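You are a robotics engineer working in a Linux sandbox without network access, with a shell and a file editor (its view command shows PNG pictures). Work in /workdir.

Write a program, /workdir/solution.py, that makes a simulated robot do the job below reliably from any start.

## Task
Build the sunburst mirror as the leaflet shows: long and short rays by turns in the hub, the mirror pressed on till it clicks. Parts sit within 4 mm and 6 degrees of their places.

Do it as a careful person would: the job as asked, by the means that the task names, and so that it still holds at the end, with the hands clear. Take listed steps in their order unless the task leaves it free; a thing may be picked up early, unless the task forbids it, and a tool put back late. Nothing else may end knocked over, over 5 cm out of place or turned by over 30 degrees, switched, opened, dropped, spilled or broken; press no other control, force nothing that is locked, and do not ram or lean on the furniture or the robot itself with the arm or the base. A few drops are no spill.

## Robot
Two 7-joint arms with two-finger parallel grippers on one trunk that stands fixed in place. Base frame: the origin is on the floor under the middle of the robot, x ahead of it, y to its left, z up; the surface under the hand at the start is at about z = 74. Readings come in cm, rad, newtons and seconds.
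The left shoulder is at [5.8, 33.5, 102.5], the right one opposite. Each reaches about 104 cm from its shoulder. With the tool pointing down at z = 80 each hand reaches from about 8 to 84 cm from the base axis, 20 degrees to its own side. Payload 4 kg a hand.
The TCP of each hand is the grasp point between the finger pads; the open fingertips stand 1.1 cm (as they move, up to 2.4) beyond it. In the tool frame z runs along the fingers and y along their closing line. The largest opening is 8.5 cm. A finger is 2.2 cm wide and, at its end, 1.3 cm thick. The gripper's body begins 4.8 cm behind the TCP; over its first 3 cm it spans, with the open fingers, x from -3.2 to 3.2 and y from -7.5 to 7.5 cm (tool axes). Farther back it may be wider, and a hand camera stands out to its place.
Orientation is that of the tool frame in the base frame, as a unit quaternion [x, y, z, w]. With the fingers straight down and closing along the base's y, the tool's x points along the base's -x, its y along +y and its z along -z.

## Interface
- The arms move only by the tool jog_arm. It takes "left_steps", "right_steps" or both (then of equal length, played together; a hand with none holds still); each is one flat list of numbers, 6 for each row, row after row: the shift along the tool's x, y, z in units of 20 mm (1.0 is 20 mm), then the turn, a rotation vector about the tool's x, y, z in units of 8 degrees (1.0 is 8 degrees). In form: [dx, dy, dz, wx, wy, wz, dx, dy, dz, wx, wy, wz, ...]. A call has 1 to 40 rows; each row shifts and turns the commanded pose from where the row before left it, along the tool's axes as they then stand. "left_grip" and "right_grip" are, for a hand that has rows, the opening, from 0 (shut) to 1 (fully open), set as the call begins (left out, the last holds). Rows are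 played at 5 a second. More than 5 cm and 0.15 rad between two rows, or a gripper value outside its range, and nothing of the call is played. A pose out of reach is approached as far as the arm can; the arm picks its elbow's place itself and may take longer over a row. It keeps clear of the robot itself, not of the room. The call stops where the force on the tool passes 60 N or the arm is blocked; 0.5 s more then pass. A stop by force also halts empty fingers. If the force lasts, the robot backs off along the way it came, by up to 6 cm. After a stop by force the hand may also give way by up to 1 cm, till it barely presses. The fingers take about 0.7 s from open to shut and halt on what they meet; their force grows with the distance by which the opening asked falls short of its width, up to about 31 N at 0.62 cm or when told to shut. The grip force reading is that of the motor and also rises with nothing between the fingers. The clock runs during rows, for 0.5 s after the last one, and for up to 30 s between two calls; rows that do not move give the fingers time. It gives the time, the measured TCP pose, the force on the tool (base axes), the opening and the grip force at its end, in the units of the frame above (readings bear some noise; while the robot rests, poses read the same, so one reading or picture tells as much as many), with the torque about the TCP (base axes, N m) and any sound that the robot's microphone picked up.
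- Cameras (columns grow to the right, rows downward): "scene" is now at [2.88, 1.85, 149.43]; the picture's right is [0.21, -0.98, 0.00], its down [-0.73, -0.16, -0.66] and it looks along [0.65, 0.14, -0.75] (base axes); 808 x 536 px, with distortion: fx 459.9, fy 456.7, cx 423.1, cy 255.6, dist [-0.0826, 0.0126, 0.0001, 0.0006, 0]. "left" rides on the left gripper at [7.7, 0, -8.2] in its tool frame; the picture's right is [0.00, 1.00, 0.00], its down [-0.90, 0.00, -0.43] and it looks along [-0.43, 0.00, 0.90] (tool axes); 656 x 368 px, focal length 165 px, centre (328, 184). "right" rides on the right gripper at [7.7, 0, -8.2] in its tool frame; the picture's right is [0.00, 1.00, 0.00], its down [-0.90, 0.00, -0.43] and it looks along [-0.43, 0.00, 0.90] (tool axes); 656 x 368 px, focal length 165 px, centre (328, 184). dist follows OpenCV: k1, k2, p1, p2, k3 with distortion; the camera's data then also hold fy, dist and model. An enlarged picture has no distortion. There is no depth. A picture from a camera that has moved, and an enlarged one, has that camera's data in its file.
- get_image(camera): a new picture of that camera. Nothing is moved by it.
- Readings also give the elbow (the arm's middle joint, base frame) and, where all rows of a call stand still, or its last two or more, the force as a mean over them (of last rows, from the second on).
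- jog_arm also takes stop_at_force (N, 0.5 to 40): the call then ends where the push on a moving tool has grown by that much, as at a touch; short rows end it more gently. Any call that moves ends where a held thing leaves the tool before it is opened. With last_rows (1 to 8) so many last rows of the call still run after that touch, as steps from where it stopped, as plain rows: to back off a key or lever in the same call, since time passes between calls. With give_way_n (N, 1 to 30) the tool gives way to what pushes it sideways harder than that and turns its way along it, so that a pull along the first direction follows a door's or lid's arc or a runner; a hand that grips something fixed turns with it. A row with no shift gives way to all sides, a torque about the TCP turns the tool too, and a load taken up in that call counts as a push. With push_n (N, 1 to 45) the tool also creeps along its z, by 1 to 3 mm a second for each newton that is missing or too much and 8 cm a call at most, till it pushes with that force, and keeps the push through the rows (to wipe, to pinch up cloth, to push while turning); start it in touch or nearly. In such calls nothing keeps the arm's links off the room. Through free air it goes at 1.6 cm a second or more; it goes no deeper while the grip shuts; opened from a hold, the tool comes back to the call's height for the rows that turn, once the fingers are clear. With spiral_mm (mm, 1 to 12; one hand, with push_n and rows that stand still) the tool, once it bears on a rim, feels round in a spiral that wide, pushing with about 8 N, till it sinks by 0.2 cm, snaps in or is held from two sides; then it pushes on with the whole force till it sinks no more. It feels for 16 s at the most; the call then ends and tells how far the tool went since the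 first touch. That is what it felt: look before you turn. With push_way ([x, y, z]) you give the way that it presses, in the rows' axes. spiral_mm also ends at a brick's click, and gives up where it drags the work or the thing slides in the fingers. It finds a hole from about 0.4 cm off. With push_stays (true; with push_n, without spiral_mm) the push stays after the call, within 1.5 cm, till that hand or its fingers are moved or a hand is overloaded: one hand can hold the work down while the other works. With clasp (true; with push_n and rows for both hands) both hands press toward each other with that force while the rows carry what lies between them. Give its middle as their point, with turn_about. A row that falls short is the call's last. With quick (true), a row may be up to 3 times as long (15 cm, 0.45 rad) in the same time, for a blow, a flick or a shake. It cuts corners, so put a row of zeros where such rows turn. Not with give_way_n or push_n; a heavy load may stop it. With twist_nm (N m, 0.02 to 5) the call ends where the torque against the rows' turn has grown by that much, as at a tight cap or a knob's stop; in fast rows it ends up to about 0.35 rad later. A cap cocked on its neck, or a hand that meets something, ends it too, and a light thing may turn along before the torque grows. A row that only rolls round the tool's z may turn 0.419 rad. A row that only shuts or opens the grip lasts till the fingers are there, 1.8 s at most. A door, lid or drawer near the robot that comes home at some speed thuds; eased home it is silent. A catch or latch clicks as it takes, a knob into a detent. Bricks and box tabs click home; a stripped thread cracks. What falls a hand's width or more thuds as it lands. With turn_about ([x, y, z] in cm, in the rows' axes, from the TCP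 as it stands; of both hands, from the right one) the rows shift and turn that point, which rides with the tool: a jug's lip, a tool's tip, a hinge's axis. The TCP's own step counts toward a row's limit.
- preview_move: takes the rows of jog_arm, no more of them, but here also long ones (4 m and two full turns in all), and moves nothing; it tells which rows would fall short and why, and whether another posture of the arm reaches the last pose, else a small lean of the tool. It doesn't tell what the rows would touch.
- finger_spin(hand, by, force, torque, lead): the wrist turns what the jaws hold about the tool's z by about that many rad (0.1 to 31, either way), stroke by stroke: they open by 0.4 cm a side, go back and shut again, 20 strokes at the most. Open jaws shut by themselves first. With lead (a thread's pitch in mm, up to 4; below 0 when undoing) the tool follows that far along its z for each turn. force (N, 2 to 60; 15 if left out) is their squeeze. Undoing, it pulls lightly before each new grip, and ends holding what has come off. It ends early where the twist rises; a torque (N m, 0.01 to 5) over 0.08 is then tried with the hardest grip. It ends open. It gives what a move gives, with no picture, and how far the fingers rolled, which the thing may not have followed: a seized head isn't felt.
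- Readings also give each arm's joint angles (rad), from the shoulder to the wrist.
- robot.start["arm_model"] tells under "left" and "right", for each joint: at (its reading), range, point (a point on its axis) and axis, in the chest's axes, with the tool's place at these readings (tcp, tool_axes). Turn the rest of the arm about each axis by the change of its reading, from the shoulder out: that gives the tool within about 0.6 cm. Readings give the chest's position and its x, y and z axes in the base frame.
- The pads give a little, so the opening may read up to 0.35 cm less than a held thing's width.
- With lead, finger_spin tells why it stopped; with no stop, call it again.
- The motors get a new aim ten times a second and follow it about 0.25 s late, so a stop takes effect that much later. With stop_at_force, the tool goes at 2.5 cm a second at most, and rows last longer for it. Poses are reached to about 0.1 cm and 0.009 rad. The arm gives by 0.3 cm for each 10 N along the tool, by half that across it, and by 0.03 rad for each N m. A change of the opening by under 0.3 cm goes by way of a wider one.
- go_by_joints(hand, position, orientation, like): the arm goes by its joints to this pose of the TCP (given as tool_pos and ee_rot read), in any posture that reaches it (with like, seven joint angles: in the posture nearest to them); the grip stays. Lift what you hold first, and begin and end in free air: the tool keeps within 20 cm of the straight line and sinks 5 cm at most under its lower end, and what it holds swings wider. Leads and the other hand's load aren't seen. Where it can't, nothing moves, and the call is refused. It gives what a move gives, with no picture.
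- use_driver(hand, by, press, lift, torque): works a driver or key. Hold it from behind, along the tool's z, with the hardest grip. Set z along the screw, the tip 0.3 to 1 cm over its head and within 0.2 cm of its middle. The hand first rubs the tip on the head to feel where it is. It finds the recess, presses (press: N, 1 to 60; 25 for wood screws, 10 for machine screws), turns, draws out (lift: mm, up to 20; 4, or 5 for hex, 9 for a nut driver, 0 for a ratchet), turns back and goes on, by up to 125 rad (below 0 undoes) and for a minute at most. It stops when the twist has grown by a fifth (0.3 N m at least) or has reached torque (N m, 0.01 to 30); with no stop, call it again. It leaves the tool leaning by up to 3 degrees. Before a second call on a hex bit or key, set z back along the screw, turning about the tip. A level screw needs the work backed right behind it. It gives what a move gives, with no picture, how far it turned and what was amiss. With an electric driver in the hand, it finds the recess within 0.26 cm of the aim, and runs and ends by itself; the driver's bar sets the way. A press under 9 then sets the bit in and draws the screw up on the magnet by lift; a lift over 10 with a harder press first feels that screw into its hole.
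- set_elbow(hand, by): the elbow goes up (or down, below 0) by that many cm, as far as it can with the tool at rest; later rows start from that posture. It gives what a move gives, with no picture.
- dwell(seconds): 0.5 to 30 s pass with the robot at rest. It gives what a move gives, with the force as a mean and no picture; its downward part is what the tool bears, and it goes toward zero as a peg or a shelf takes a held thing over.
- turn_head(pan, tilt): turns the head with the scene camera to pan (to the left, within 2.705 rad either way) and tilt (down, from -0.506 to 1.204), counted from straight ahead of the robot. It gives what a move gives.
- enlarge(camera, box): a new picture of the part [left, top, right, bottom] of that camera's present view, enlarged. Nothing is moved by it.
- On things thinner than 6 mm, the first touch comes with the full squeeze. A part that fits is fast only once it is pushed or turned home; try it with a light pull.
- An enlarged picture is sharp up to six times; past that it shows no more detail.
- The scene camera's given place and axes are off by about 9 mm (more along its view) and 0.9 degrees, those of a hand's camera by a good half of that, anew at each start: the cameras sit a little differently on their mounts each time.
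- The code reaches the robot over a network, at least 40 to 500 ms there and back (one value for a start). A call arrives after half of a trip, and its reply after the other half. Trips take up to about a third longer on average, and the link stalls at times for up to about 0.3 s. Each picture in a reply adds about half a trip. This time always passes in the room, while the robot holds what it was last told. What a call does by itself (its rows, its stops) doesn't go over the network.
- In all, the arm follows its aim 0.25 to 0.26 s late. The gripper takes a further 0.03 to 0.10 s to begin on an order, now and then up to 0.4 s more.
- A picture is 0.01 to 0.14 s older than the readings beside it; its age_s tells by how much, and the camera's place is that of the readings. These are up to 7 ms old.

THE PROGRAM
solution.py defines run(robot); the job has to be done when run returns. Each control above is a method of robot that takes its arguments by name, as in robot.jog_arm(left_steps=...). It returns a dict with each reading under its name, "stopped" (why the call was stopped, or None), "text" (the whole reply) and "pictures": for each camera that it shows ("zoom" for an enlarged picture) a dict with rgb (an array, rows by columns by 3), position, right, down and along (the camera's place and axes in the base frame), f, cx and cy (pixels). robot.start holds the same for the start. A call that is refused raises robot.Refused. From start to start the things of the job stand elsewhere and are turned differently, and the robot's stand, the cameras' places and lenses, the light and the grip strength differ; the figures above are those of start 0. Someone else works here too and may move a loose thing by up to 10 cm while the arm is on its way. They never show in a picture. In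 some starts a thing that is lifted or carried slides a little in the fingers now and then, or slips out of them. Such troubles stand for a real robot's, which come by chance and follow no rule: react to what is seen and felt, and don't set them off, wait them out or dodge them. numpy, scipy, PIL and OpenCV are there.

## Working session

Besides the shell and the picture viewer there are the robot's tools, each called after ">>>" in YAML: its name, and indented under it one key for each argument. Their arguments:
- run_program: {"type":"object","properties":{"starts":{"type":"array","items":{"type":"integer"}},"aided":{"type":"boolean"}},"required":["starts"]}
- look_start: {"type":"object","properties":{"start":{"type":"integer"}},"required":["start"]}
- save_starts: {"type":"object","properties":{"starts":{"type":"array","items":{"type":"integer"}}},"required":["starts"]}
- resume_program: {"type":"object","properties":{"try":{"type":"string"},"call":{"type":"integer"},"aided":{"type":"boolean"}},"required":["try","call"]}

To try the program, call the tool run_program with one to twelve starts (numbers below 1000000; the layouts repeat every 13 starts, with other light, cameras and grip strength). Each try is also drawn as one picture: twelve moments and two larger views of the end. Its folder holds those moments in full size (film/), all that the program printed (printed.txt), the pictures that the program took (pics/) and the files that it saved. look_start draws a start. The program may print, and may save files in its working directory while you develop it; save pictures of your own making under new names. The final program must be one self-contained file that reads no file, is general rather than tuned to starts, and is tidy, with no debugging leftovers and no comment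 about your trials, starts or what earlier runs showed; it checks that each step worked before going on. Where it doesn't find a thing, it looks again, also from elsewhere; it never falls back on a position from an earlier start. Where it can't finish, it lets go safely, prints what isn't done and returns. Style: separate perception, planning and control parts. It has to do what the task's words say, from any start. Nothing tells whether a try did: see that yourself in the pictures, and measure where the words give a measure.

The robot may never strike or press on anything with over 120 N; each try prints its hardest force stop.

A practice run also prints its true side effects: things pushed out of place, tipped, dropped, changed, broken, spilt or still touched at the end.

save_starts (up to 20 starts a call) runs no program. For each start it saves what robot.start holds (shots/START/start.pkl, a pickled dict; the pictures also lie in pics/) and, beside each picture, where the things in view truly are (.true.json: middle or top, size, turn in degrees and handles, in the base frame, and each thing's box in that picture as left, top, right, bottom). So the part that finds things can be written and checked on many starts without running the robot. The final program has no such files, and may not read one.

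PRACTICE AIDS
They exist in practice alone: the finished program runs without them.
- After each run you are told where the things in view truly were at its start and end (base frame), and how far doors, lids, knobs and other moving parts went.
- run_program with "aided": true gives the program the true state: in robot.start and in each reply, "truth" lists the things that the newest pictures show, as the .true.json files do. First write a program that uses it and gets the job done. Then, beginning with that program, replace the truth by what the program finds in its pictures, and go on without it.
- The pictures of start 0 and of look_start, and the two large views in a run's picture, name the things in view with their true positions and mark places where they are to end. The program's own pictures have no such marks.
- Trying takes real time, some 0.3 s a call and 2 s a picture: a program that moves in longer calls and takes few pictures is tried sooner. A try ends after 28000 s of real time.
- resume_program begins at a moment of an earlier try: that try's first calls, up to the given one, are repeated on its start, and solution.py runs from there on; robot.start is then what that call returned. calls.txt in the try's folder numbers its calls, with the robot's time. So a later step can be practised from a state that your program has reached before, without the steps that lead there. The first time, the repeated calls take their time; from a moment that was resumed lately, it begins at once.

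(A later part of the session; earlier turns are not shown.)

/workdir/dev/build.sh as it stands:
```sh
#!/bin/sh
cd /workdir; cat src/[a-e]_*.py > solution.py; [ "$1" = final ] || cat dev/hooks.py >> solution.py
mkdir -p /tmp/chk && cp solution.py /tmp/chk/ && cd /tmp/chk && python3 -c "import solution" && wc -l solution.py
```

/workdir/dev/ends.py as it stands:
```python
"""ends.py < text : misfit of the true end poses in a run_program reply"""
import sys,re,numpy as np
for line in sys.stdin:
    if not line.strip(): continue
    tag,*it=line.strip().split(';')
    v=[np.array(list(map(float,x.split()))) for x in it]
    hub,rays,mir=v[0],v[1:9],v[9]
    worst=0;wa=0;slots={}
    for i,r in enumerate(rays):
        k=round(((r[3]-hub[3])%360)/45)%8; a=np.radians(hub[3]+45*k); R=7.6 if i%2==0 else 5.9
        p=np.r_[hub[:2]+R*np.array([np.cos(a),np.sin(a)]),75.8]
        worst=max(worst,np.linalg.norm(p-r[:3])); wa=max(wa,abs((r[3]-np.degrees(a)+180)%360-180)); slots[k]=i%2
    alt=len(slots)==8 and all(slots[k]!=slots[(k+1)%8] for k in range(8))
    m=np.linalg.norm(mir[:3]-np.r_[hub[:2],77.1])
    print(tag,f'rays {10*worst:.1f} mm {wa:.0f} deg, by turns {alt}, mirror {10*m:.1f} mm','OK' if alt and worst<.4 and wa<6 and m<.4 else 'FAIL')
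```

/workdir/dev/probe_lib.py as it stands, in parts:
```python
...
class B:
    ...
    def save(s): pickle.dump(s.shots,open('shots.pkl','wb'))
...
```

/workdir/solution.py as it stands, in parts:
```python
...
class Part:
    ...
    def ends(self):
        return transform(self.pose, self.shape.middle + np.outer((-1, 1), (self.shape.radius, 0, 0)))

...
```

>>> run_program:
  starts: [243,250,251,252,253,254,255]

```text
start 243: the program ran to its end; ended at 748 s after 412 calls; force stops 0; side effects: none; picture: runs/033_start243/film.png
truly, at the start (base frame, cm): sunburst hub middle [63.7, 9.2, 75.9], turned -40.0 degrees; long ray middle [56.5, 31.5, 75.8], turned 74.0 degrees; short ray middle [52.2, -9.0, 75.0], turned 99.0 degrees; long ray middle [66.0, 29.2, 75.8], turned 86.0 degrees; short ray middle [66.1, -14.6, 75.8], turned -94.0 degrees; long ray middle [75.2, 22.2, 75.8], turned 68.0 degrees; short ray middle [73.0, -14.6, 75.8], turned -88.0 degrees; long ray middle [94.3, 27.6, 75.0], turned -30.0 degrees; short ray middle [78.7, -11.6, 75.8], turned -98.0 degrees; round mirror middle [64.1, -26.3, 75.6], turned 113.0 degrees; sunburst mirror project board middle [69.5, 4.5, 74.4], turned -90.0 degrees
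truly, at the end (base frame, cm): sunburst hub middle [63.7, 9.2, 75.9], turned -40.0 degrees; long ray middle [57.9, 14.0, 75.8], turned 140.0 degrees; short ray middle [63.2, 15.0, 75.8], turned 96.0 degrees; long ray middle [58.9, 3.3, 75.8], turned -130.0 degrees; short ray middle [57.8, 8.6, 75.8], turned -175.0 degrees; long ray middle [68.6, 14.9, 75.8], turned 50.0 degrees; short ray middle [64.2, 3.3, 75.8], turned -85.0 degrees; long ray middle [69.5, 4.2, 75.8], turned -40.0 degrees; short ray middle [69.5, 9.7, 75.8], turned 5.0 degrees; round mirror middle [63.7, 9.2, 77.1], turned 107.0 degrees
Setback: the long ray slipped out of the left hand.
Setback: the short ray slipped out of the right hand.
Done: the mirror has clicked and all parts sit within 1.7 mm and 0.7 degrees of their places.

start 250: the program ran to its end; ended at 732 s after 383 calls; force stops 0; side effects: none; picture: runs/033_start250/film.png
truly, at the start (base frame, cm): sunburst hub middle [61.6, 6.9, 75.9], turned -129.0 degrees; long ray middle [53.3, 28.8, 75.6], turned -113.0 degrees; short ray middle [54.0, -10.4, 75.7], turned -141.0 degrees; long ray middle [65.7, 36.5, 75.8], turned 76.0 degrees; short ray middle [57.2, -19.7, 75.8], turned 57.0 degrees; long ray middle [70.3, 21.5, 75.8], turned 152.0 degrees; short ray middle [73.9, -11.1, 75.8], turned 107.0 degrees; long ray middle [80.0, 29.1, 75.8], turned 88.0 degrees; short ray middle [79.9, -7.5, 75.8], turned 75.0 degrees; round mirror middle [66.7, -21.7, 75.6], turned 120.0 degrees; sunburst mirror project board middle [69.5, 4.5, 74.4], turned -90.0 degrees
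truly, at the end (base frame, cm): sunburst hub middle [65.4, 6.9, 75.9], turned -129.0 degrees; long ray middle [73.0, 7.6, 75.8], turned 5.0 degrees; short ray middle [60.8, 10.5, 75.8], turned 142.0 degrees; long ray middle [57.9, 6.1, 75.8], turned -174.0 degrees; short ray middle [61.7, 2.3, 75.8], turned -128.0 degrees; long ray middle [64.6, 14.4, 75.8], turned 97.0 degrees; short ray middle [70.0, 3.2, 75.8], turned -40.0 degrees; long ray middle [66.2, -0.7, 75.8], turned -85.0 degrees; short ray middle [69.2, 11.4, 75.8], turned 49.0 degrees; round mirror middle [65.4, 6.9, 77.1], turned 121.0 degrees
Done: the mirror has clicked and all parts sit within 2.7 mm and 3.1 degrees of their places.

start 251: the program ran to its end; ended at 819 s after 396 calls; force stops 0; side effects: none; picture: runs/033_start251/film.png
truly, at the start (base frame, cm): sunburst hub middle [63.4, 9.4, 75.9], turned -176.0 degrees; long ray middle [57.0, 41.6, 75.8], turned 103.0 degrees; short ray middle [54.0, -7.1, 75.8], turned 89.0 degrees; long ray middle [59.8, 29.0, 75.8], turned -46.0 degrees; short ray middle [61.3, -0.8, 75.8], turned 152.0 degrees; long ray middle [68.9, 40.0, 75.8], turned -19.0 degrees; short ray middle [72.1, -9.0, 75.8], turned -87.0 degrees; long ray middle [75.4, 24.1, 75.8], turned -169.0 degrees; short ray middle [79.8, -10.5, 75.8], turned -17.0 degrees; round mirror middle [59.9, -14.3, 75.6], turned -88.0 degrees; sunburst mirror project board middle [68.2, 10.0, 74.4], turned -89.0 degrees
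truly, at the end (base frame, cm): sunburst hub middle [71.6, 9.6, 75.9], turned -176.0 degrees; long ray middle [76.5, 15.2, 75.8], turned 49.0 degrees; short ray middle [71.2, 15.4, 75.8], turned 94.0 degrees; long ray middle [65.8, 14.5, 75.8], turned 140.0 degrees; short ray middle [65.7, 9.1, 75.8], turned -175.0 degrees; long ray middle [77.2, 4.5, 75.8], turned -42.0 degrees; short ray middle [72.0, 3.7, 75.8], turned -86.0 degrees; long ray middle [66.6, 3.8, 75.8], turned -131.0 degrees; short ray middle [77.4, 9.9, 75.8], turned 1.0 degrees; round mirror middle [71.6, 9.6, 77.1], turned -90.0 degrees
Setback: the hub is not where it was seen.
Done: the mirror has clicked and all parts sit within 2.4 mm and 3.0 degrees of their places.

start 252: the program ran to its end; ended at 667 s after 347 calls; force stops 0; side effects: none; picture: runs/033_start252/film.png
truly, at the start (base frame, cm): sunburst hub middle [66.4, 15.1, 75.9], turned -134.0 degrees; long ray middle [54.8, 44.0, 75.8], turned -146.0 degrees; short ray middle [54.3, -4.6, 75.8], turned -167.0 degrees; long ray middle [64.9, 29.5, 75.8], turned -149.0 degrees; short ray middle [63.3, -8.2, 75.8], turned 82.0 degrees; long ray middle [65.6, 42.3, 75.8], turned -63.0 degrees; short ray middle [71.4, 0.4, 75.8], turned -114.0 degrees; long ray middle [77.8, 27.3, 75.8], turned 97.0 degrees; short ray middle [80.9, 7.2, 75.8], turned -46.0 degrees; round mirror middle [74.8, -16.2, 75.3], turned 49.0 degrees; sunburst mirror project board middle [69.5, 19.5, 74.4], turned -90.0 degrees
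truly, at the end (base frame, cm): sunburst hub middle [66.4, 15.1, 75.9], turned -134.0 degrees; long ray middle [61.2, 9.6, 75.8], turned -134.0 degrees; short ray middle [66.6, 9.2, 75.8], turned -88.0 degrees; long ray middle [60.9, 20.3, 75.8], turned 137.0 degrees; short ray middle [60.6, 15.0, 75.8], turned -179.0 degrees; long ray middle [71.6, 20.5, 75.8], turned 47.0 degrees; short ray middle [72.3, 15.2, 75.8], turned 1.0 degrees; long ray middle [71.9, 9.8, 75.8], turned -44.0 degrees; short ray middle [66.3, 20.9, 75.8], turned 91.0 degrees; round mirror middle [66.4, 15.1, 77.1], turned 62.0 degrees
Done: the mirror has clicked and all parts sit within 1.4 mm and 1.2 degrees of their places.

start 253: the program ran to its end; ended at 826 s after 380 calls; force stops 0; side effects: none; picture: runs/033_start253/film.png
truly, at the start (base frame, cm): sunburst hub middle [64.8, 11.3, 75.9], turned -180.0 degrees; long ray middle [55.0, 40.4, 75.8], turned -54.0 degrees; short ray middle [56.7, -9.2, 75.8], turned -133.0 degrees; long ray middle [61.3, 21.5, 75.8], turned 17.0 degrees; short ray middle [68.0, -5.4, 75.8], turned -4.0 degrees; long ray middle [74.1, 34.0, 75.8], turned -35.0 degrees; short ray middle [73.2, -17.5, 75.8], turned 63.0 degrees; long ray middle [80.3, 21.9, 75.8], turned -158.0 degrees; short ray middle [80.0, -9.6, 75.8], turned -92.0 degrees; round mirror middle [62.9, -22.6, 75.6], turned -145.0 degrees; sunburst mirror project board middle [69.5, 9.5, 74.4], turned -90.0 degrees
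truly, at the end (base frame, cm): sunburst hub middle [64.8, 11.2, 75.9], turned 180.0 degrees; long ray middle [59.4, 5.9, 75.8], turned -135.0 degrees; short ray middle [64.7, 5.4, 75.8], turned -90.0 degrees; long ray middle [59.5, 16.7, 75.8], turned 135.0 degrees; short ray middle [58.8, 11.2, 75.8], turned 180.0 degrees; long ray middle [70.2, 6.0, 75.8], turned -44.0 degrees; short ray middle [70.6, 11.2, 75.8], turned 1.0 degrees; long ray middle [70.1, 16.6, 75.8], turned 46.0 degrees; short ray middle [64.8, 17.1, 75.8], turned 90.0 degrees; round mirror middle [64.8, 11.2, 77.1], turned -148.0 degrees
Done: the mirror has clicked and all parts sit within 1.4 mm and 1.2 degrees of their places.

start 254: the program ran to its end; ended at 723 s after 355 calls; force stops 0; side effects: none; picture: runs/033_start254/film.png
truly, at the start (base frame, cm): sunburst hub middle [66.1, 10.2, 75.9], turned 101.0 degrees; long ray middle [58.6, 26.5, 75.8], turned -109.0 degrees; short ray middle [52.9, -16.2, 75.8], turned -97.0 degrees; long ray middle [66.9, 36.8, 75.8], turned 83.0 degrees; short ray middle [58.3, -4.4, 75.8], turned -5.0 degrees; long ray middle [71.4, 24.6, 75.8], turned -172.0 degrees; short ray middle [69.0, -5.1, 75.8], turned 134.0 degrees; long ray middle [77.4, 33.1, 75.8], turned -32.0 degrees; short ray middle [81.1, -12.9, 75.8], turned -174.0 degrees; round mirror middle [63.5, -19.7, 75.6], turned -119.0 degrees; sunburst mirror project board middle [69.0, 11.9, 74.4], turned -93.0 degrees
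truly, at the end (base frame, cm): sunburst hub middle [66.2, 10.3, 75.9], turned 101.0 degrees; long ray middle [61.9, 4.0, 75.8], turned -125.0 degrees; short ray middle [71.9, 11.3, 75.8], turned 10.0 degrees; long ray middle [70.4, 16.5, 75.8], turned 56.0 degrees; short ray middle [60.5, 9.2, 75.8], turned -168.0 degrees; long ray middle [59.9, 14.5, 75.8], turned 146.0 degrees; short ray middle [65.1, 16.1, 75.8], turned 101.0 degrees; long ray middle [72.5, 5.9, 75.8], turned -35.0 degrees; short ray middle [67.3, 4.6, 75.8], turned -79.0 degrees; round mirror middle [66.2, 10.3, 77.1], turned -117.0 degrees
Done: the mirror has clicked and all parts sit within 1.3 mm and 1.5 degrees of their places.

start 255: the program ran to its end; ended at 721 s after 364 calls; force stops 0; side effects: none; picture: runs/033_start255/film.png
truly, at the start (base frame, cm): sunburst hub middle [66.1, 30.5, 75.9], turned -158.0 degrees; long ray middle [57.2, 44.3, 75.8], turned -89.0 degrees; short ray middle [59.0, 0.4, 75.8], turned -87.0 degrees; long ray middle [62.9, 49.9, 75.8], turned -101.0 degrees; short ray middle [62.4, 7.8, 75.8], turned -6.0 degrees; long ray middle [73.6, 47.5, 75.8], turned -100.0 degrees; short ray middle [71.3, 4.5, 75.8], turned 134.0 degrees; long ray middle [82.6, 54.1, 75.7], turned 128.0 degrees; short ray middle [81.5, 5.6, 75.8], turned -17.0 degrees; round mirror middle [66.6, -3.8, 75.6], turned 87.0 degrees; sunburst mirror project board middle [69.5, 19.5, 74.4], turned -90.0 degrees
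truly, at the end (base frame, cm): sunburst hub middle [66.2, 30.5, 75.9], turned -159.0 degrees; long ray middle [59.2, 33.5, 75.8], turned 157.0 degrees; short ray middle [68.2, 25.1, 75.8], turned -68.0 degrees; long ray middle [63.1, 23.6, 75.8], turned -113.0 degrees; short ray middle [71.6, 32.7, 75.8], turned 22.0 degrees; long ray middle [69.1, 37.5, 75.8], turned 67.0 degrees; short ray middle [64.0, 36.0, 75.8], turned 113.0 degrees; long ray middle [73.1, 27.5, 75.8], turned -23.0 degrees; short ray middle [60.7, 28.5, 75.8], turned -160.0 degrees; round mirror middle [66.2, 30.5, 77.1], turned 90.0 degrees
Done: the mirror has clicked and all parts sit within 2.0 mm and 1.9 degrees of their places.
```

```bash
cd /workdir && grep -A12 "PLAN.*hub" runs/033_start250/log.txt | grep -E "lower|shut|took|!" | sed -E 's/ +/ /g' | cut -c1-130; cp -r src /tmp/src_bak_033; dev/build.sh final; awk 'length>110' solution.py | wc -l; grep -nE "open\(|pickle|truth|_log|TODO|debug" solution.py; md5sum solution.py
```

```text
 152.2 lower 0.00 () 
 154.7 shut 1.03
 154.7 took v24 1.03 hub [61.65 6.88 75.8 ] [ 6. -0. 0.] 0.91 off [-0.07 -0.05 -0.11]
 193.4 lower 0.00 () 
2017 solution.py
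0
1ab3d71c6e681e1f18ff3a9d48110713  solution.py
```

>>> run_program:
  starts: [300,301,302,303,304,305,306]

```text
start 300: the program ran to its end; ended at 756 s after 360 calls; force stops 0; side effects: none; picture: runs/034_start300/film.png
truly, at the start (base frame, cm): sunburst hub middle [65.7, 16.1, 75.9], turned 150.0 degrees; long ray middle [50.0, 27.7, 75.0], turned -76.0 degrees; short ray middle [53.0, -1.5, 75.0], turned 99.0 degrees; long ray middle [59.9, 35.7, 75.8], turned 100.0 degrees; short ray middle [61.3, -8.3, 75.8], turned 146.0 degrees; long ray middle [73.0, 34.2, 75.8], turned 92.0 degrees; short ray middle [74.0, -11.9, 75.8], turned 92.0 degrees; long ray middle [79.5, 21.3, 75.8], turned -87.0 degrees; short ray middle [78.4, -0.3, 75.8], turned 1.0 degrees; round mirror middle [59.8, -16.9, 75.6], turned 110.0 degrees; sunburst mirror project board middle [69.5, 9.5, 74.4], turned -90.0 degrees
truly, at the end (base frame, cm): sunburst hub middle [66.0, 16.2, 75.9], turned 149.0 degrees; long ray middle [69.7, 22.7, 75.8], turned 61.0 degrees; short ray middle [64.6, 21.8, 75.8], turned 105.0 degrees; long ray middle [59.5, 20.0, 75.8], turned 149.0 degrees; short ray middle [67.4, 10.4, 75.8], turned -78.0 degrees; long ray middle [62.0, 9.7, 75.8], turned -122.0 degrees; short ray middle [60.3, 14.7, 75.8], turned -165.0 degrees; long ray middle [72.5, 12.3, 75.8], turned -31.0 degrees; short ray middle [71.7, 17.5, 75.8], turned 13.0 degrees; round mirror middle [66.0, 16.2, 77.1], turned 114.0 degrees
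Done: the mirror has clicked and all parts sit within 0.9 mm and 2.5 degrees of their places.

start 301: the program ran to its end; ended at 787 s after 372 calls; force stops 0; side effects: none; picture: runs/034_start301/film.png
truly, at the start (base frame, cm): sunburst hub middle [68.6, -3.2, 75.9], turned 103.0 degrees; long ray middle [57.0, 16.7, 75.8], turned -173.0 degrees; short ray middle [55.9, -20.6, 75.8], turned -96.0 degrees; long ray middle [66.0, 24.2, 75.8], turned 86.0 degrees; short ray middle [61.9, -21.6, 75.8], turned -68.0 degrees; long ray middle [72.6, 28.7, 75.8], turned -115.0 degrees; short ray middle [73.7, -22.3, 75.8], turned -67.0 degrees; long ray middle [80.1, 15.4, 75.8], turned -120.0 degrees; short ray middle [82.4, -24.6, 75.8], turned -169.0 degrees; round mirror middle [63.3, -36.9, 75.2], turned -38.0 degrees; sunburst mirror project board middle [69.5, -0.5, 74.4], turned -90.0 degrees
truly, at the end (base frame, cm): sunburst hub middle [68.7, -3.2, 75.9], turned 103.0 degrees; long ray middle [61.2, -4.9, 75.8], turned -166.0 degrees; short ray middle [65.6, -8.1, 75.8], turned -122.0 degrees; long ray middle [76.0, -1.5, 75.8], turned 13.0 degrees; short ray middle [63.7, -0.1, 75.8], turned 149.0 degrees; long ray middle [66.9, 4.2, 75.8], turned 104.0 degrees; short ray middle [71.7, 1.8, 75.8], turned 58.0 degrees; long ray middle [70.4, -10.6, 75.8], turned -77.0 degrees; short ray middle [73.6, -6.3, 75.8], turned -32.0 degrees; round mirror middle [68.7, -3.2, 77.1], turned -30.0 degrees
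Done: the mirror has clicked and all parts sit within 1.3 mm and 1.1 degrees of their places.

start 302: the program ran to its end; ended at 824 s after 435 calls; force stops 0; side effects: none; picture: runs/034_start302/film.png
truly, at the start (base frame, cm): sunburst hub middle [61.6, 6.9, 75.9], turned -129.0 degrees; long ray middle [53.3, 28.8, 75.6], turned -113.0 degrees; short ray middle [54.0, -10.4, 75.7], turned -141.0 degrees; long ray middle [65.7, 36.5, 75.8], turned 76.0 degrees; short ray middle [57.2, -19.7, 75.8], turned 57.0 degrees; long ray middle [70.3, 21.5, 75.8], turned 152.0 degrees; short ray middle [73.9, -11.1, 75.8], turned 107.0 degrees; long ray middle [80.0, 29.1, 75.8], turned 88.0 degrees; short ray middle [79.9, -7.5, 75.8], turned 75.0 degrees; round mirror middle [66.7, -21.7, 75.6], turned 120.0 degrees; sunburst mirror project board middle [69.5, 4.5, 74.4], turned -90.0 degrees
truly, at the end (base frame, cm): sunburst hub middle [65.5, 6.6, 75.9], turned -143.0 degrees; long ray middle [58.0, 7.7, 75.8], turned 172.0 degrees; short ray middle [70.2, 10.1, 75.8], turned 37.0 degrees; long ray middle [64.5, -0.9, 75.8], turned -98.0 degrees; short ray middle [60.8, 3.1, 75.8], turned -143.0 degrees; long ray middle [66.6, 14.1, 75.8], turned 81.0 degrees; short ray middle [62.0, 11.3, 75.8], turned 127.0 degrees; long ray middle [73.0, 5.5, 75.8], turned -8.0 degrees; short ray middle [69.0, 1.8, 75.8], turned -53.0 degrees; round mirror middle [65.5, 6.6, 77.1], turned 131.0 degrees
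Setback: the short ray slipped out of the right hand.
Setback: the fingers met something beside the short ray.
Done: the mirror has clicked and all parts sit within 2.3 mm and 0.6 degrees of their places.

start 303: the program ran to its end; ended at 736 s after 385 calls; force stops 0; side effects: none; picture: runs/034_start303/film.png
truly, at the start (base frame, cm): sunburst hub middle [63.4, 9.3, 75.9], turned -176.0 degrees; long ray middle [57.0, 41.6, 75.8], turned 103.0 degrees; short ray middle [54.0, -7.1, 75.8], turned 89.0 degrees; long ray middle [59.9, 29.0, 75.8], turned -46.0 degrees; short ray middle [61.3, -0.9, 75.8], turned 152.0 degrees; long ray middle [68.9, 40.0, 75.8], turned -19.0 degrees; short ray middle [72.1, -9.0, 75.8], turned -87.0 degrees; long ray middle [75.4, 24.1, 75.8], turned -169.0 degrees; short ray middle [79.8, -10.6, 75.8], turned -17.0 degrees; round mirror middle [59.9, -14.3, 75.6], turned -88.0 degrees; sunburst mirror project board middle [68.2, 10.0, 74.4], turned -89.0 degrees
truly, at the end (base frame, cm): sunburst hub middle [63.4, 9.4, 75.9], turned -176.0 degrees; long ray middle [55.8, 9.0, 75.8], turned -176.0 degrees; short ray middle [67.3, 13.9, 75.8], turned 48.0 degrees; long ray middle [62.9, 17.0, 75.8], turned 94.0 degrees; short ray middle [59.5, 5.1, 75.8], turned -132.0 degrees; long ray middle [71.0, 9.9, 75.8], turned 3.0 degrees; short ray middle [59.0, 13.3, 75.8], turned 138.0 degrees; long ray middle [63.8, 1.9, 75.8], turned -87.0 degrees; short ray middle [67.8, 5.6, 75.8], turned -41.0 degrees; round mirror middle [63.4, 9.4, 77.1], turned -94.0 degrees
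Done: the mirror has clicked and all parts sit within 1.4 mm and 1.3 degrees of their places.

start 304: the program ran to its end; ended at 660 s after 353 calls; force stops 0; side effects: none; picture: runs/034_start304/film.png
truly, at the start (base frame, cm): sunburst hub middle [66.4, 15.1, 75.9], turned -134.0 degrees; long ray middle [54.8, 44.0, 75.8], turned -146.0 degrees; short ray middle [54.3, -4.6, 75.8], turned -167.0 degrees; long ray middle [64.9, 29.5, 75.8], turned -149.0 degrees; short ray middle [63.3, -8.2, 75.8], turned 82.0 degrees; long ray middle [65.6, 42.3, 75.8], turned -63.0 degrees; short ray middle [71.4, 0.4, 75.8], turned -114.0 degrees; long ray middle [77.8, 27.3, 75.8], turned 97.0 degrees; short ray middle [80.9, 7.3, 75.8], turned -46.0 degrees; round mirror middle [74.8, -16.2, 75.3], turned 49.0 degrees; sunburst mirror project board middle [69.5, 19.5, 74.4], turned -90.0 degrees
truly, at the end (base frame, cm): sunburst hub middle [66.5, 15.2, 75.9], turned -133.0 degrees; long ray middle [61.3, 9.6, 75.8], turned -134.0 degrees; short ray middle [66.7, 9.3, 75.8], turned -89.0 degrees; long ray middle [60.9, 20.3, 75.8], turned 136.0 degrees; short ray middle [60.6, 15.0, 75.8], turned -179.0 degrees; long ray middle [71.6, 20.7, 75.8], turned 46.0 degrees; short ray middle [72.3, 15.4, 75.8], turned 2.0 degrees; long ray middle [72.0, 9.9, 75.8], turned -45.0 degrees; short ray middle [66.2, 21.0, 75.8], turned 92.0 degrees; round mirror middle [66.5, 15.2, 77.1], turned 59.0 degrees
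Done: the mirror has clicked and all parts sit within 1.5 mm and 2.7 degrees of their places.

start 305: the program ran to its end; ended at 693 s after 385 calls; force stops 0; side effects: none; picture: runs/034_start305/film.png
truly, at the start (base frame, cm): sunburst hub middle [64.8, 11.3, 75.9], turned -180.0 degrees; long ray middle [55.0, 40.3, 75.8], turned -54.0 degrees; short ray middle [56.7, -9.2, 75.8], turned -133.0 degrees; long ray middle [61.3, 21.4, 75.8], turned 17.0 degrees; short ray middle [68.0, -5.5, 75.8], turned -4.0 degrees; long ray middle [74.1, 33.9, 75.8], turned -35.0 degrees; short ray middle [73.2, -17.5, 75.8], turned 63.0 degrees; long ray middle [80.3, 21.9, 75.8], turned -158.0 degrees; short ray middle [80.0, -9.6, 75.8], turned -92.0 degrees; round mirror middle [62.9, -22.6, 75.6], turned -145.0 degrees; sunburst mirror project board middle [69.5, 9.5, 74.4], turned -90.0 degrees
truly, at the end (base frame, cm): sunburst hub middle [64.8, 11.4, 75.9], turned -180.0 degrees; long ray middle [59.5, 6.0, 75.8], turned -135.0 degrees; short ray middle [64.9, 5.4, 75.8], turned -90.0 degrees; long ray middle [59.5, 16.6, 75.8], turned 135.0 degrees; short ray middle [64.8, 17.2, 75.8], turned 90.0 degrees; long ray middle [70.2, 5.9, 75.8], turned -46.0 degrees; short ray middle [59.0, 11.3, 75.8], turned -179.0 degrees; long ray middle [70.1, 16.7, 75.8], turned 45.0 degrees; short ray middle [70.8, 11.4, 75.8], turned 1.0 degrees; round mirror middle [64.8, 11.4, 77.1], turned -143.0 degrees
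Done: the mirror has clicked and all parts sit within 2.3 mm and 1.7 degrees of their places.

start 306: the program ran to its end; ended at 649 s after 361 calls; force stops 0; side effects: none; picture: runs/034_start306/film.png
truly, at the start (base frame, cm): sunburst hub middle [66.1, 10.2, 75.9], turned 101.0 degrees; long ray middle [58.6, 26.5, 75.8], turned -109.0 degrees; short ray middle [52.9, -16.2, 75.8], turned -97.0 degrees; long ray middle [66.9, 36.8, 75.8], turned 83.0 degrees; short ray middle [58.3, -4.4, 75.8], turned -5.0 degrees; long ray middle [71.4, 24.6, 75.8], turned -172.0 degrees; short ray middle [69.0, -5.1, 75.8], turned 134.0 degrees; long ray middle [77.4, 33.1, 75.8], turned -32.0 degrees; short ray middle [81.1, -12.9, 75.8], turned -174.0 degrees; round mirror middle [63.5, -19.7, 75.6], turned -119.0 degrees; sunburst mirror project board middle [69.0, 11.9, 74.4], turned -93.0 degrees
truly, at the end (base frame, cm): sunburst hub middle [66.1, 10.3, 75.9], turned 100.0 degrees; long ray middle [61.8, 4.1, 75.8], turned -124.0 degrees; short ray middle [71.8, 11.3, 75.8], turned 10.0 degrees; long ray middle [70.4, 16.5, 75.8], turned 56.0 degrees; short ray middle [67.2, 4.5, 75.8], turned -79.0 degrees; long ray middle [59.8, 14.6, 75.8], turned 146.0 degrees; short ray middle [60.3, 9.2, 75.8], turned -169.0 degrees; long ray middle [72.3, 6.0, 75.8], turned -35.0 degrees; short ray middle [65.0, 16.1, 75.8], turned 101.0 degrees; round mirror middle [66.1, 10.3, 77.1], turned -118.0 degrees
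Setback: the short ray has moved.
Done: the mirror has clicked and all parts sit within 0.9 mm and 1.5 degrees of their places.
```

```bash
cd /workdir && python3 dev/ends.py <<'E'
300;66.0 16.2 75.9 149;69.7 22.7 75.8 61;64.6 21.8 75.8 105;59.5 20.0 75.8 149;67.4 10.4 75.8 -78;62.0 9.7 75.8 -122;60.3 14.7 75.8 -165;72.5 12.3 75.8 -31;71.7 17.5 75.8 13;66.0 16.2 77.1
301;68.7 -3.2 75.9 103;61.2 -4.9 75.8 -166;65.6 -8.1 75.8 -122;76.0 -1.5 75.8 13;63.7 -0.1 75.8 149;66.9 4.2 75.8 104;71.7 1.8 75.8 58;70.4 -10.6 75.8 -77;73.6 -6.3 75.8 -32;68.7 -3.2 77.1
302;65.5 6.6 75.9 -143;58.0 7.7 75.8 172;70.2 10.1 75.8 37;64.5 -0.9 75.8 -98;60.8 3.1 75.8 -143;66.6 14.1 75.8 81;62.0 11.3 75.8 127;73.0 5.5 75.8 -8;69.0 1.8 75.8 -53;65.5 6.6 77.1
303;63.4 9.4 75.9 -176;55.8 9.0 75.8 -176;67.3 13.9 75.8 48;62.9 17.0 75.8 94;59.5 5.1 75.8 -132;71.0 9.9 75.8 3;59.0 13.3 75.8 138;63.8 1.9 75.8 -87;67.8 5.6 75.8 -41;63.4 9.4 77.1
304;66.5 15.2 75.9 -133;61.3 9.6 75.8 -134;66.7 9.3 75.8 -89;60.9 20.3 75.8 136;60.6 15.0 75.8 -179;71.6 20.7 75.8 46;72.3 15.4 75.8 2;72.0 9.9 75.8 -45;66.2 21.0 75.8 92;66.5 15.2 77.1
305;64.8 11.4 75.9 -180;59.5 6.0 75.8 -135;64.9 5.4 75.8 -90;59.5 16.6 75.8 135;64.8 17.2 75.8 90;70.2 5.9 75.8 -46;59.0 11.3 75.8 -179;70.1 16.7 75.8 45;70.8 11.4 75.8 1;64.8 11.4 77.1
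306;66.1 10.3 75.9 100;61.8 4.1 75.8 -124;71.8 11.3 75.8 10;70.4 16.5 75.8 56;67.2 4.5 75.8 -79;59.8 14.6 75.8 146;60.3 9.2 75.8 -169;72.3 6.0 75.8 -35;65.0 16.1 75.8 101;66.1 10.3 77.1
E
```

```text
300 rays 2.1 mm 2 deg, by turns True, mirror 0.0 mm OK
301 rays 1.3 mm 1 deg, by turns True, mirror 0.0 mm OK
302 rays 1.0 mm 1 deg, by turns True, mirror 0.0 mm OK
303 rays 1.6 mm 1 deg, by turns True, mirror 0.0 mm OK
304 rays 1.3 mm 2 deg, by turns True, mirror 0.0 mm OK
305 rays 1.9 mm 1 deg, by turns True, mirror 0.0 mm OK
306 rays 1.1 mm 1 deg, by turns True, mirror 0.0 mm OK
```

>>> run_program:
  starts: [307,308,309,310,311,312]

```text
start 307: the program ran to its end; ended at 673 s after 352 calls; force stops 0; side effects: none; picture: runs/035_start307/film.png
truly, at the start (base frame, cm): sunburst hub middle [66.1, 30.5, 75.9], turned -158.0 degrees; long ray middle [57.2, 44.3, 75.8], turned -89.0 degrees; short ray middle [59.0, 0.4, 75.8], turned -87.0 degrees; long ray middle [62.9, 49.9, 75.8], turned -101.0 degrees; short ray middle [62.4, 7.8, 75.8], turned -6.0 degrees; long ray middle [73.6, 47.5, 75.8], turned -100.0 degrees; short ray middle [71.3, 4.5, 75.8], turned 134.0 degrees; long ray middle [82.6, 54.1, 75.7], turned 128.0 degrees; short ray middle [81.5, 5.6, 75.8], turned -17.0 degrees; round mirror middle [66.6, -3.8, 75.6], turned 87.0 degrees; sunburst mirror project board middle [69.5, 19.5, 74.4], turned -90.0 degrees
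truly, at the end (base frame, cm): sunburst hub middle [66.0, 30.4, 75.9], turned -158.0 degrees; long ray middle [59.0, 33.5, 75.8], turned 156.0 degrees; short ray middle [68.2, 25.0, 75.8], turned -67.0 degrees; long ray middle [63.0, 23.5, 75.8], turned -113.0 degrees; short ray middle [71.4, 32.6, 75.8], turned 22.0 degrees; long ray middle [69.0, 37.4, 75.8], turned 66.0 degrees; short ray middle [63.9, 35.9, 75.8], turned 112.0 degrees; long ray middle [73.0, 27.5, 75.8], turned -23.0 degrees; short ray middle [60.6, 28.2, 75.8], turned -158.0 degrees; round mirror middle [66.0, 30.4, 77.1], turned 76.0 degrees
Done: the mirror has clicked and all parts sit within 2.2 mm and 1.8 degrees of their places.

start 308: the program ran to its end; ended at 699 s after 371 calls; force stops 0; side effects: none; picture: runs/035_start308/film.png
truly, at the start (base frame, cm): sunburst hub middle [63.7, 9.2, 75.9], turned -40.0 degrees; long ray middle [56.5, 31.5, 75.8], turned 74.0 degrees; short ray middle [52.2, -8.9, 75.0], turned 99.0 degrees; long ray middle [65.9, 29.2, 75.8], turned 86.0 degrees; short ray middle [66.1, -14.6, 75.8], turned -94.0 degrees; long ray middle [75.2, 22.2, 75.8], turned 68.0 degrees; short ray middle [73.0, -14.6, 75.8], turned -88.0 degrees; long ray middle [94.3, 27.6, 75.0], turned -29.0 degrees; short ray middle [78.7, -11.6, 75.8], turned -98.0 degrees; round mirror middle [64.1, -26.3, 75.6], turned 113.0 degrees; sunburst mirror project board middle [69.5, 4.5, 74.4], turned -90.0 degrees
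truly, at the end (base frame, cm): sunburst hub middle [63.7, 9.2, 75.9], turned -40.0 degrees; long ray middle [57.9, 14.1, 75.8], turned 140.0 degrees; short ray middle [63.2, 15.0, 75.8], turned 96.0 degrees; long ray middle [58.8, 3.5, 75.8], turned -130.0 degrees; short ray middle [57.9, 8.7, 75.8], turned -175.0 degrees; long ray middle [68.6, 15.0, 75.8], turned 50.0 degrees; short ray middle [64.1, 3.4, 75.8], turned -85.0 degrees; long ray middle [69.5, 4.3, 75.8], turned -40.0 degrees; short ray middle [69.6, 9.7, 75.8], turned 5.0 degrees; round mirror middle [63.7, 9.2, 77.1], turned 102.0 degrees
Done: the mirror has clicked and all parts sit within 1.3 mm and 1.5 degrees of their places.

start 309: the program ran to its end; ended at 768 s after 381 calls; force stops 0; side effects: none; picture: runs/035_start309/film.png
truly, at the start (base frame, cm): sunburst hub middle [67.5, 11.3, 75.9], turned 3.0 degrees; long ray middle [56.0, 34.5, 75.8], turned 29.0 degrees; short ray middle [54.2, -9.8, 75.6], turned 119.0 degrees; long ray middle [66.3, 32.0, 75.8], turned -73.0 degrees; short ray middle [68.5, -14.2, 75.8], turned -95.0 degrees; long ray middle [74.1, 36.6, 75.8], turned -76.0 degrees; short ray middle [73.3, -16.0, 75.8], turned -88.0 degrees; long ray middle [78.5, 23.2, 75.8], turned -89.0 degrees; short ray middle [83.7, -12.4, 75.8], turned -110.0 degrees; round mirror middle [66.6, -25.4, 75.6], turned -64.0 degrees; sunburst mirror project board middle [69.7, 3.1, 74.4], turned -90.0 degrees
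truly, at the end (base frame, cm): sunburst hub middle [67.7, 11.3, 75.9], turned 3.0 degrees; long ray middle [60.1, 10.9, 75.8], turned -177.0 degrees; short ray middle [63.7, 6.9, 75.8], turned -133.0 degrees; long ray middle [67.2, 18.9, 75.8], turned 94.0 degrees; short ray middle [72.0, 7.4, 75.8], turned -43.0 degrees; long ray middle [68.1, 3.8, 75.8], turned -88.0 degrees; short ray middle [71.6, 15.7, 75.8], turned 49.0 degrees; long ray middle [75.2, 11.7, 75.8], turned 3.0 degrees; short ray middle [63.3, 15.2, 75.8], turned 139.0 degrees; round mirror middle [67.7, 11.3, 77.1], turned -58.0 degrees
Done: the mirror has clicked and all parts sit within 1.3 mm and 1.0 degrees of their places.

start 310: the program ran to its end; ended at 862 s after 418 calls; force stops 0; side effects: none; picture: runs/035_start310/film.png
truly, at the start (base frame, cm): sunburst hub middle [72.7, 17.3, 75.9], turned 113.0 degrees; long ray middle [59.4, 21.1, 75.8], turned 95.0 degrees; short ray middle [53.8, -2.2, 75.6], turned 114.0 degrees; long ray middle [66.0, 34.2, 75.8], turned 86.0 degrees; short ray middle [66.3, -11.1, 75.8], turned -163.0 degrees; long ray middle [74.5, 38.7, 75.8], turned -85.0 degrees; short ray middle [68.7, -0.8, 75.8], turned 172.0 degrees; long ray middle [83.1, 23.3, 75.8], turned 80.0 degrees; short ray middle [82.0, -14.1, 75.8], turned 173.0 degrees; round mirror middle [64.2, -20.8, 75.6], turned -41.0 degrees; sunburst mirror project board middle [69.5, 9.5, 74.4], turned -90.0 degrees
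truly, at the end (base frame, cm): sunburst hub middle [67.3, 11.1, 75.9], turned 111.0 degrees; long ray middle [64.5, 18.2, 75.8], turned 111.0 degrees; short ray middle [62.0, 13.5, 75.8], turned 155.0 degrees; long ray middle [60.2, 8.5, 75.8], turned -160.0 degrees; short ray middle [64.8, 5.8, 75.8], turned -114.0 degrees; long ray middle [74.4, 13.7, 75.8], turned 20.0 degrees; short ray middle [69.7, 16.4, 75.8], turned 66.0 degrees; long ray middle [69.9, 4.0, 75.8], turned -69.0 degrees; short ray middle [72.6, 8.7, 75.8], turned -25.0 degrees; round mirror middle [67.3, 11.1, 77.1], turned -44.0 degrees
Setback: the hub is not where it was seen.
Done: the mirror has clicked and all parts sit within 1.7 mm and 0.7 degrees of their places.

start 311: the program ran to its end; ended at 802 s after 391 calls; force stops 0; side effects: none; picture: runs/035_start311/film.png
truly, at the start (base frame, cm): sunburst hub middle [69.5, -0.5, 75.9], turned -90.0 degrees; long ray middle [59.1, 27.5, 75.8], turned 79.0 degrees; short ray middle [61.1, -23.4, 75.8], turned -2.0 degrees; long ray middle [66.8, 12.2, 75.8], turned 5.0 degrees; short ray middle [64.3, -15.6, 75.8], turned 96.0 degrees; long ray middle [73.0, 24.2, 75.8], turned 92.0 degrees; short ray middle [72.8, -13.9, 75.8], turned -99.0 degrees; long ray middle [80.0, 27.3, 75.8], turned -89.0 degrees; short ray middle [76.5, -26.3, 75.8], turned 112.0 degrees; round mirror middle [65.0, -34.1, 75.6], turned 46.0 degrees; sunburst mirror project board middle [69.5, -0.5, 74.4], turned -90.0 degrees
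truly, at the end (base frame, cm): sunburst hub middle [69.6, -0.5, 75.9], turned -90.0 degrees; long ray middle [62.0, -0.5, 75.8], turned -180.0 degrees; short ray middle [73.7, 3.6, 75.8], turned 44.0 degrees; long ray middle [69.5, 7.0, 75.8], turned 91.0 degrees; short ray middle [65.4, -4.7, 75.8], turned -135.0 degrees; long ray middle [77.1, -0.5, 75.8], turned 0.0 degrees; short ray middle [65.4, 3.7, 75.8], turned 135.0 degrees; long ray middle [69.5, -8.1, 75.8], turned -90.0 degrees; short ray middle [73.6, -4.7, 75.8], turned -46.0 degrees; round mirror middle [69.6, -0.5, 77.1], turned 52.0 degrees
Setback: the long ray slipped out of the left hand.
Done: the mirror has clicked and all parts sit within 0.9 mm and 0.8 degrees of their places.

start 312: the program ran to its end; ended at 864 s after 401 calls; force stops 0; side effects: none; picture: runs/035_start312/film.png
truly, at the start (base frame, cm): sunburst hub middle [66.3, 11.9, 75.9], turned -18.0 degrees; long ray middle [53.5, 27.1, 75.6], turned 117.0 degrees; short ray middle [56.1, 2.7, 75.8], turned -82.0 degrees; long ray middle [64.9, 32.9, 75.8], turned 105.0 degrees; short ray middle [65.8, -0.8, 75.8], turned 29.0 degrees; long ray middle [72.9, 27.7, 75.8], turned -112.0 degrees; short ray middle [73.5, -10.5, 75.8], turned -105.0 degrees; long ray middle [82.4, 43.3, 75.8], turned -77.0 degrees; short ray middle [82.2, -3.0, 75.8], turned 139.0 degrees; round mirror middle [62.9, -14.5, 75.6], turned -165.0 degrees; sunburst mirror project board middle [69.5, 14.5, 74.4], turned -90.0 degrees
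truly, at the end (base frame, cm): sunburst hub middle [66.2, 12.0, 75.9], turned -18.0 degrees; long ray middle [69.7, 5.2, 75.8], turned -63.0 degrees; short ray middle [68.1, 17.5, 75.8], turned 72.0 degrees; long ray middle [62.8, 18.7, 75.8], turned 117.0 degrees; short ray middle [64.4, 6.4, 75.8], turned -108.0 degrees; long ray middle [73.0, 15.4, 75.8], turned 27.0 degrees; short ray middle [60.7, 13.8, 75.8], turned 162.0 degrees; long ray middle [59.5, 8.5, 75.8], turned -153.0 degrees; short ray middle [71.9, 10.2, 75.8], turned -18.0 degrees; round mirror middle [66.2, 12.0, 77.1], turned -167.0 degrees
Done: the mirror has clicked and all parts sit within 2.5 mm and 1.3 degrees of their places.
```

```bash
cd /workdir && python3 dev/ends.py <<'E'
307;66.0 30.4 75.9 -158;59.0 33.5 75.8 156;68.2 25.0 75.8 -67;63.0 23.5 75.8 -113;71.4 32.6 75.8 22;69.0 37.4 75.8 66;63.9 35.9 75.8 112;73.0 27.5 75.8 -23;60.6 28.2 75.8 -158;66.0 30.4 77.1
308;63.7 9.2 75.9 -40;57.9 14.1 75.8 140;63.2 15.0 75.8 96;58.8 3.5 75.8 -130;57.9 8.7 75.8 -175;68.6 15.0 75.8 50;64.1 3.4 75.8 -85;69.5 4.3 75.8 -40;69.6 9.7 75.8 5;63.7 9.2 77.1
309;67.7 11.3 75.9 3;60.1 10.9 75.8 -177;63.7 6.9 75.8 -133;67.2 18.9 75.8 94;72.0 7.4 75.8 -43;68.1 3.8 75.8 -88;71.6 15.7 75.8 49;75.2 11.7 75.8 3;63.3 15.2 75.8 139;67.7 11.3 77.1
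310;67.3 11.1 75.9 111;64.5 18.2 75.8 111;62.0 13.5 75.8 155;60.2 8.5 75.8 -160;64.8 5.8 75.8 -114;74.4 13.7 75.8 20;69.7 16.4 75.8 66;69.9 4.0 75.8 -69;72.6 8.7 75.8 -25;67.3 11.1 77.1
311;69.6 -0.5 75.9 -90;62.0 -0.5 75.8 -180;73.7 3.6 75.8 44;69.5 7.0 75.8 91;65.4 -4.7 75.8 -135;77.1 -0.5 75.8 0;65.4 3.7 75.8 135;69.5 -8.1 75.8 -90;73.6 -4.7 75.8 -46;69.6 -0.5 77.1
312;66.2 12.0 75.9 -18;69.7 5.2 75.8 -63;68.1 17.5 75.8 72;62.8 18.7 75.8 117;64.4 6.4 75.8 -108;73.0 15.4 75.8 27;60.7 13.8 75.8 162;59.5 8.5 75.8 -153;71.9 10.2 75.8 -18;66.2 12.0 77.1
E
python3 - <<'E'
import glob
from PIL import Image,ImageDraw
ds=sorted(glob.glob('/workdir/runs/03[45]_start3*'))
W,H=240,160; M=Image.new('RGB',(W*6,H*5))
for i,d in enumerate(ds):
    fs=sorted(glob.glob(d+'/film/*.png'))
    for j,f in enumerate((fs[1],fs[-1])):
        im=Image.open(f).convert('RGB'); w,h=im.size
        im=im.crop((int(.2*w),int(.04*h),int(.84*w),int(.68*h))).resize((W,H),Image.LANCZOS)
        ImageDraw.Draw(im).text((2,2),d[-3:]+' '+f.split('_')[-1][:-4],fill=(255,255,0))
        M.paste(im,((i%3*2+j)*W,i//3*H))
M.save('/tmp/ends.png')
E
md5sum solution.py runs/035_start312/solution.py
```

```text
307 rays 1.3 mm 1 deg, by turns True, mirror 0.0 mm OK
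308 rays 1.4 mm 1 deg, by turns True, mirror 0.0 mm OK
309 rays 1.0 mm 1 deg, by turns True, mirror 0.0 mm OK
310 rays 1.3 mm 1 deg, by turns True, mirror 0.0 mm OK
311 rays 1.7 mm 1 deg, by turns True, mirror 0.0 mm OK
312 rays 1.4 mm 0 deg, by turns True, mirror 0.0 mm OK
1ab3d71c6e681e1f18ff3a9d48110713  solution.py
1ab3d71c6e681e1f18ff3a9d48110713  runs/035_start312/solution.py
```

View /tmp/ends.png

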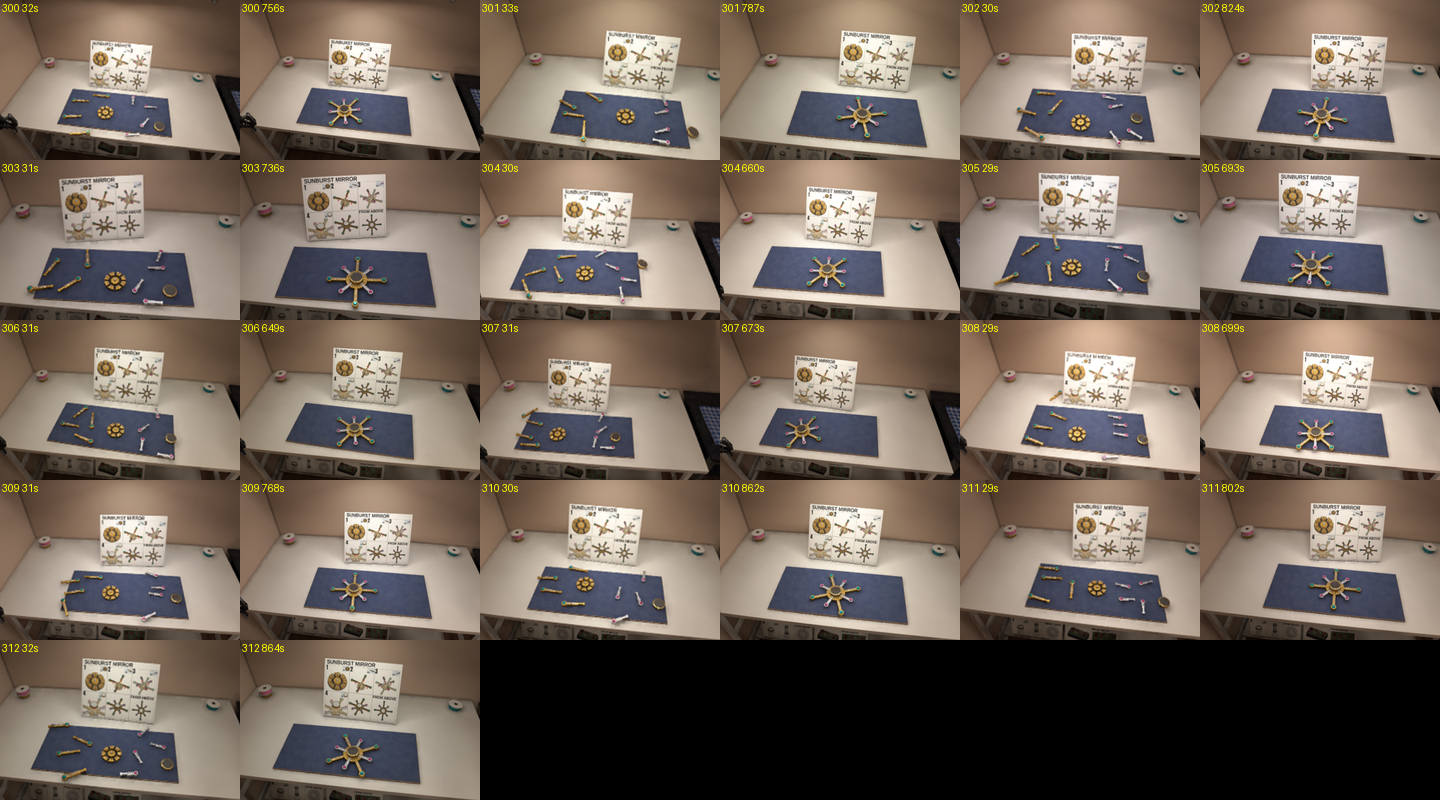

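```bash
cd /workdir && md5sum solution.py && wc -l solution.py && python3 -c "import ast;ast.parse(open('solution.py').read());print('parses')" && grep -nE "open\(|np\.load|pickle|imread|imwrite|truth|\.save\(" solution.py; grep -nE "^import|^from" solution.py; grep -niE "#.*(start [0-9]|trial|earlier run|debug|todo)" solution.py; ls
```

```text
1ab3d71c6e681e1f18ff3a9d48110713  solution.py
2017 solution.py
parses
6:import itertools
7:from collections import Counter
8:from contextlib import suppress
9:from dataclasses import dataclass
11:import cv2
12:import numpy as np
13:from scipy.optimize import least_squares
14:from scipy.spatial.transform import Rotation
__pycache__
dev
pics
runs
shots
solution.py
src
start0
```

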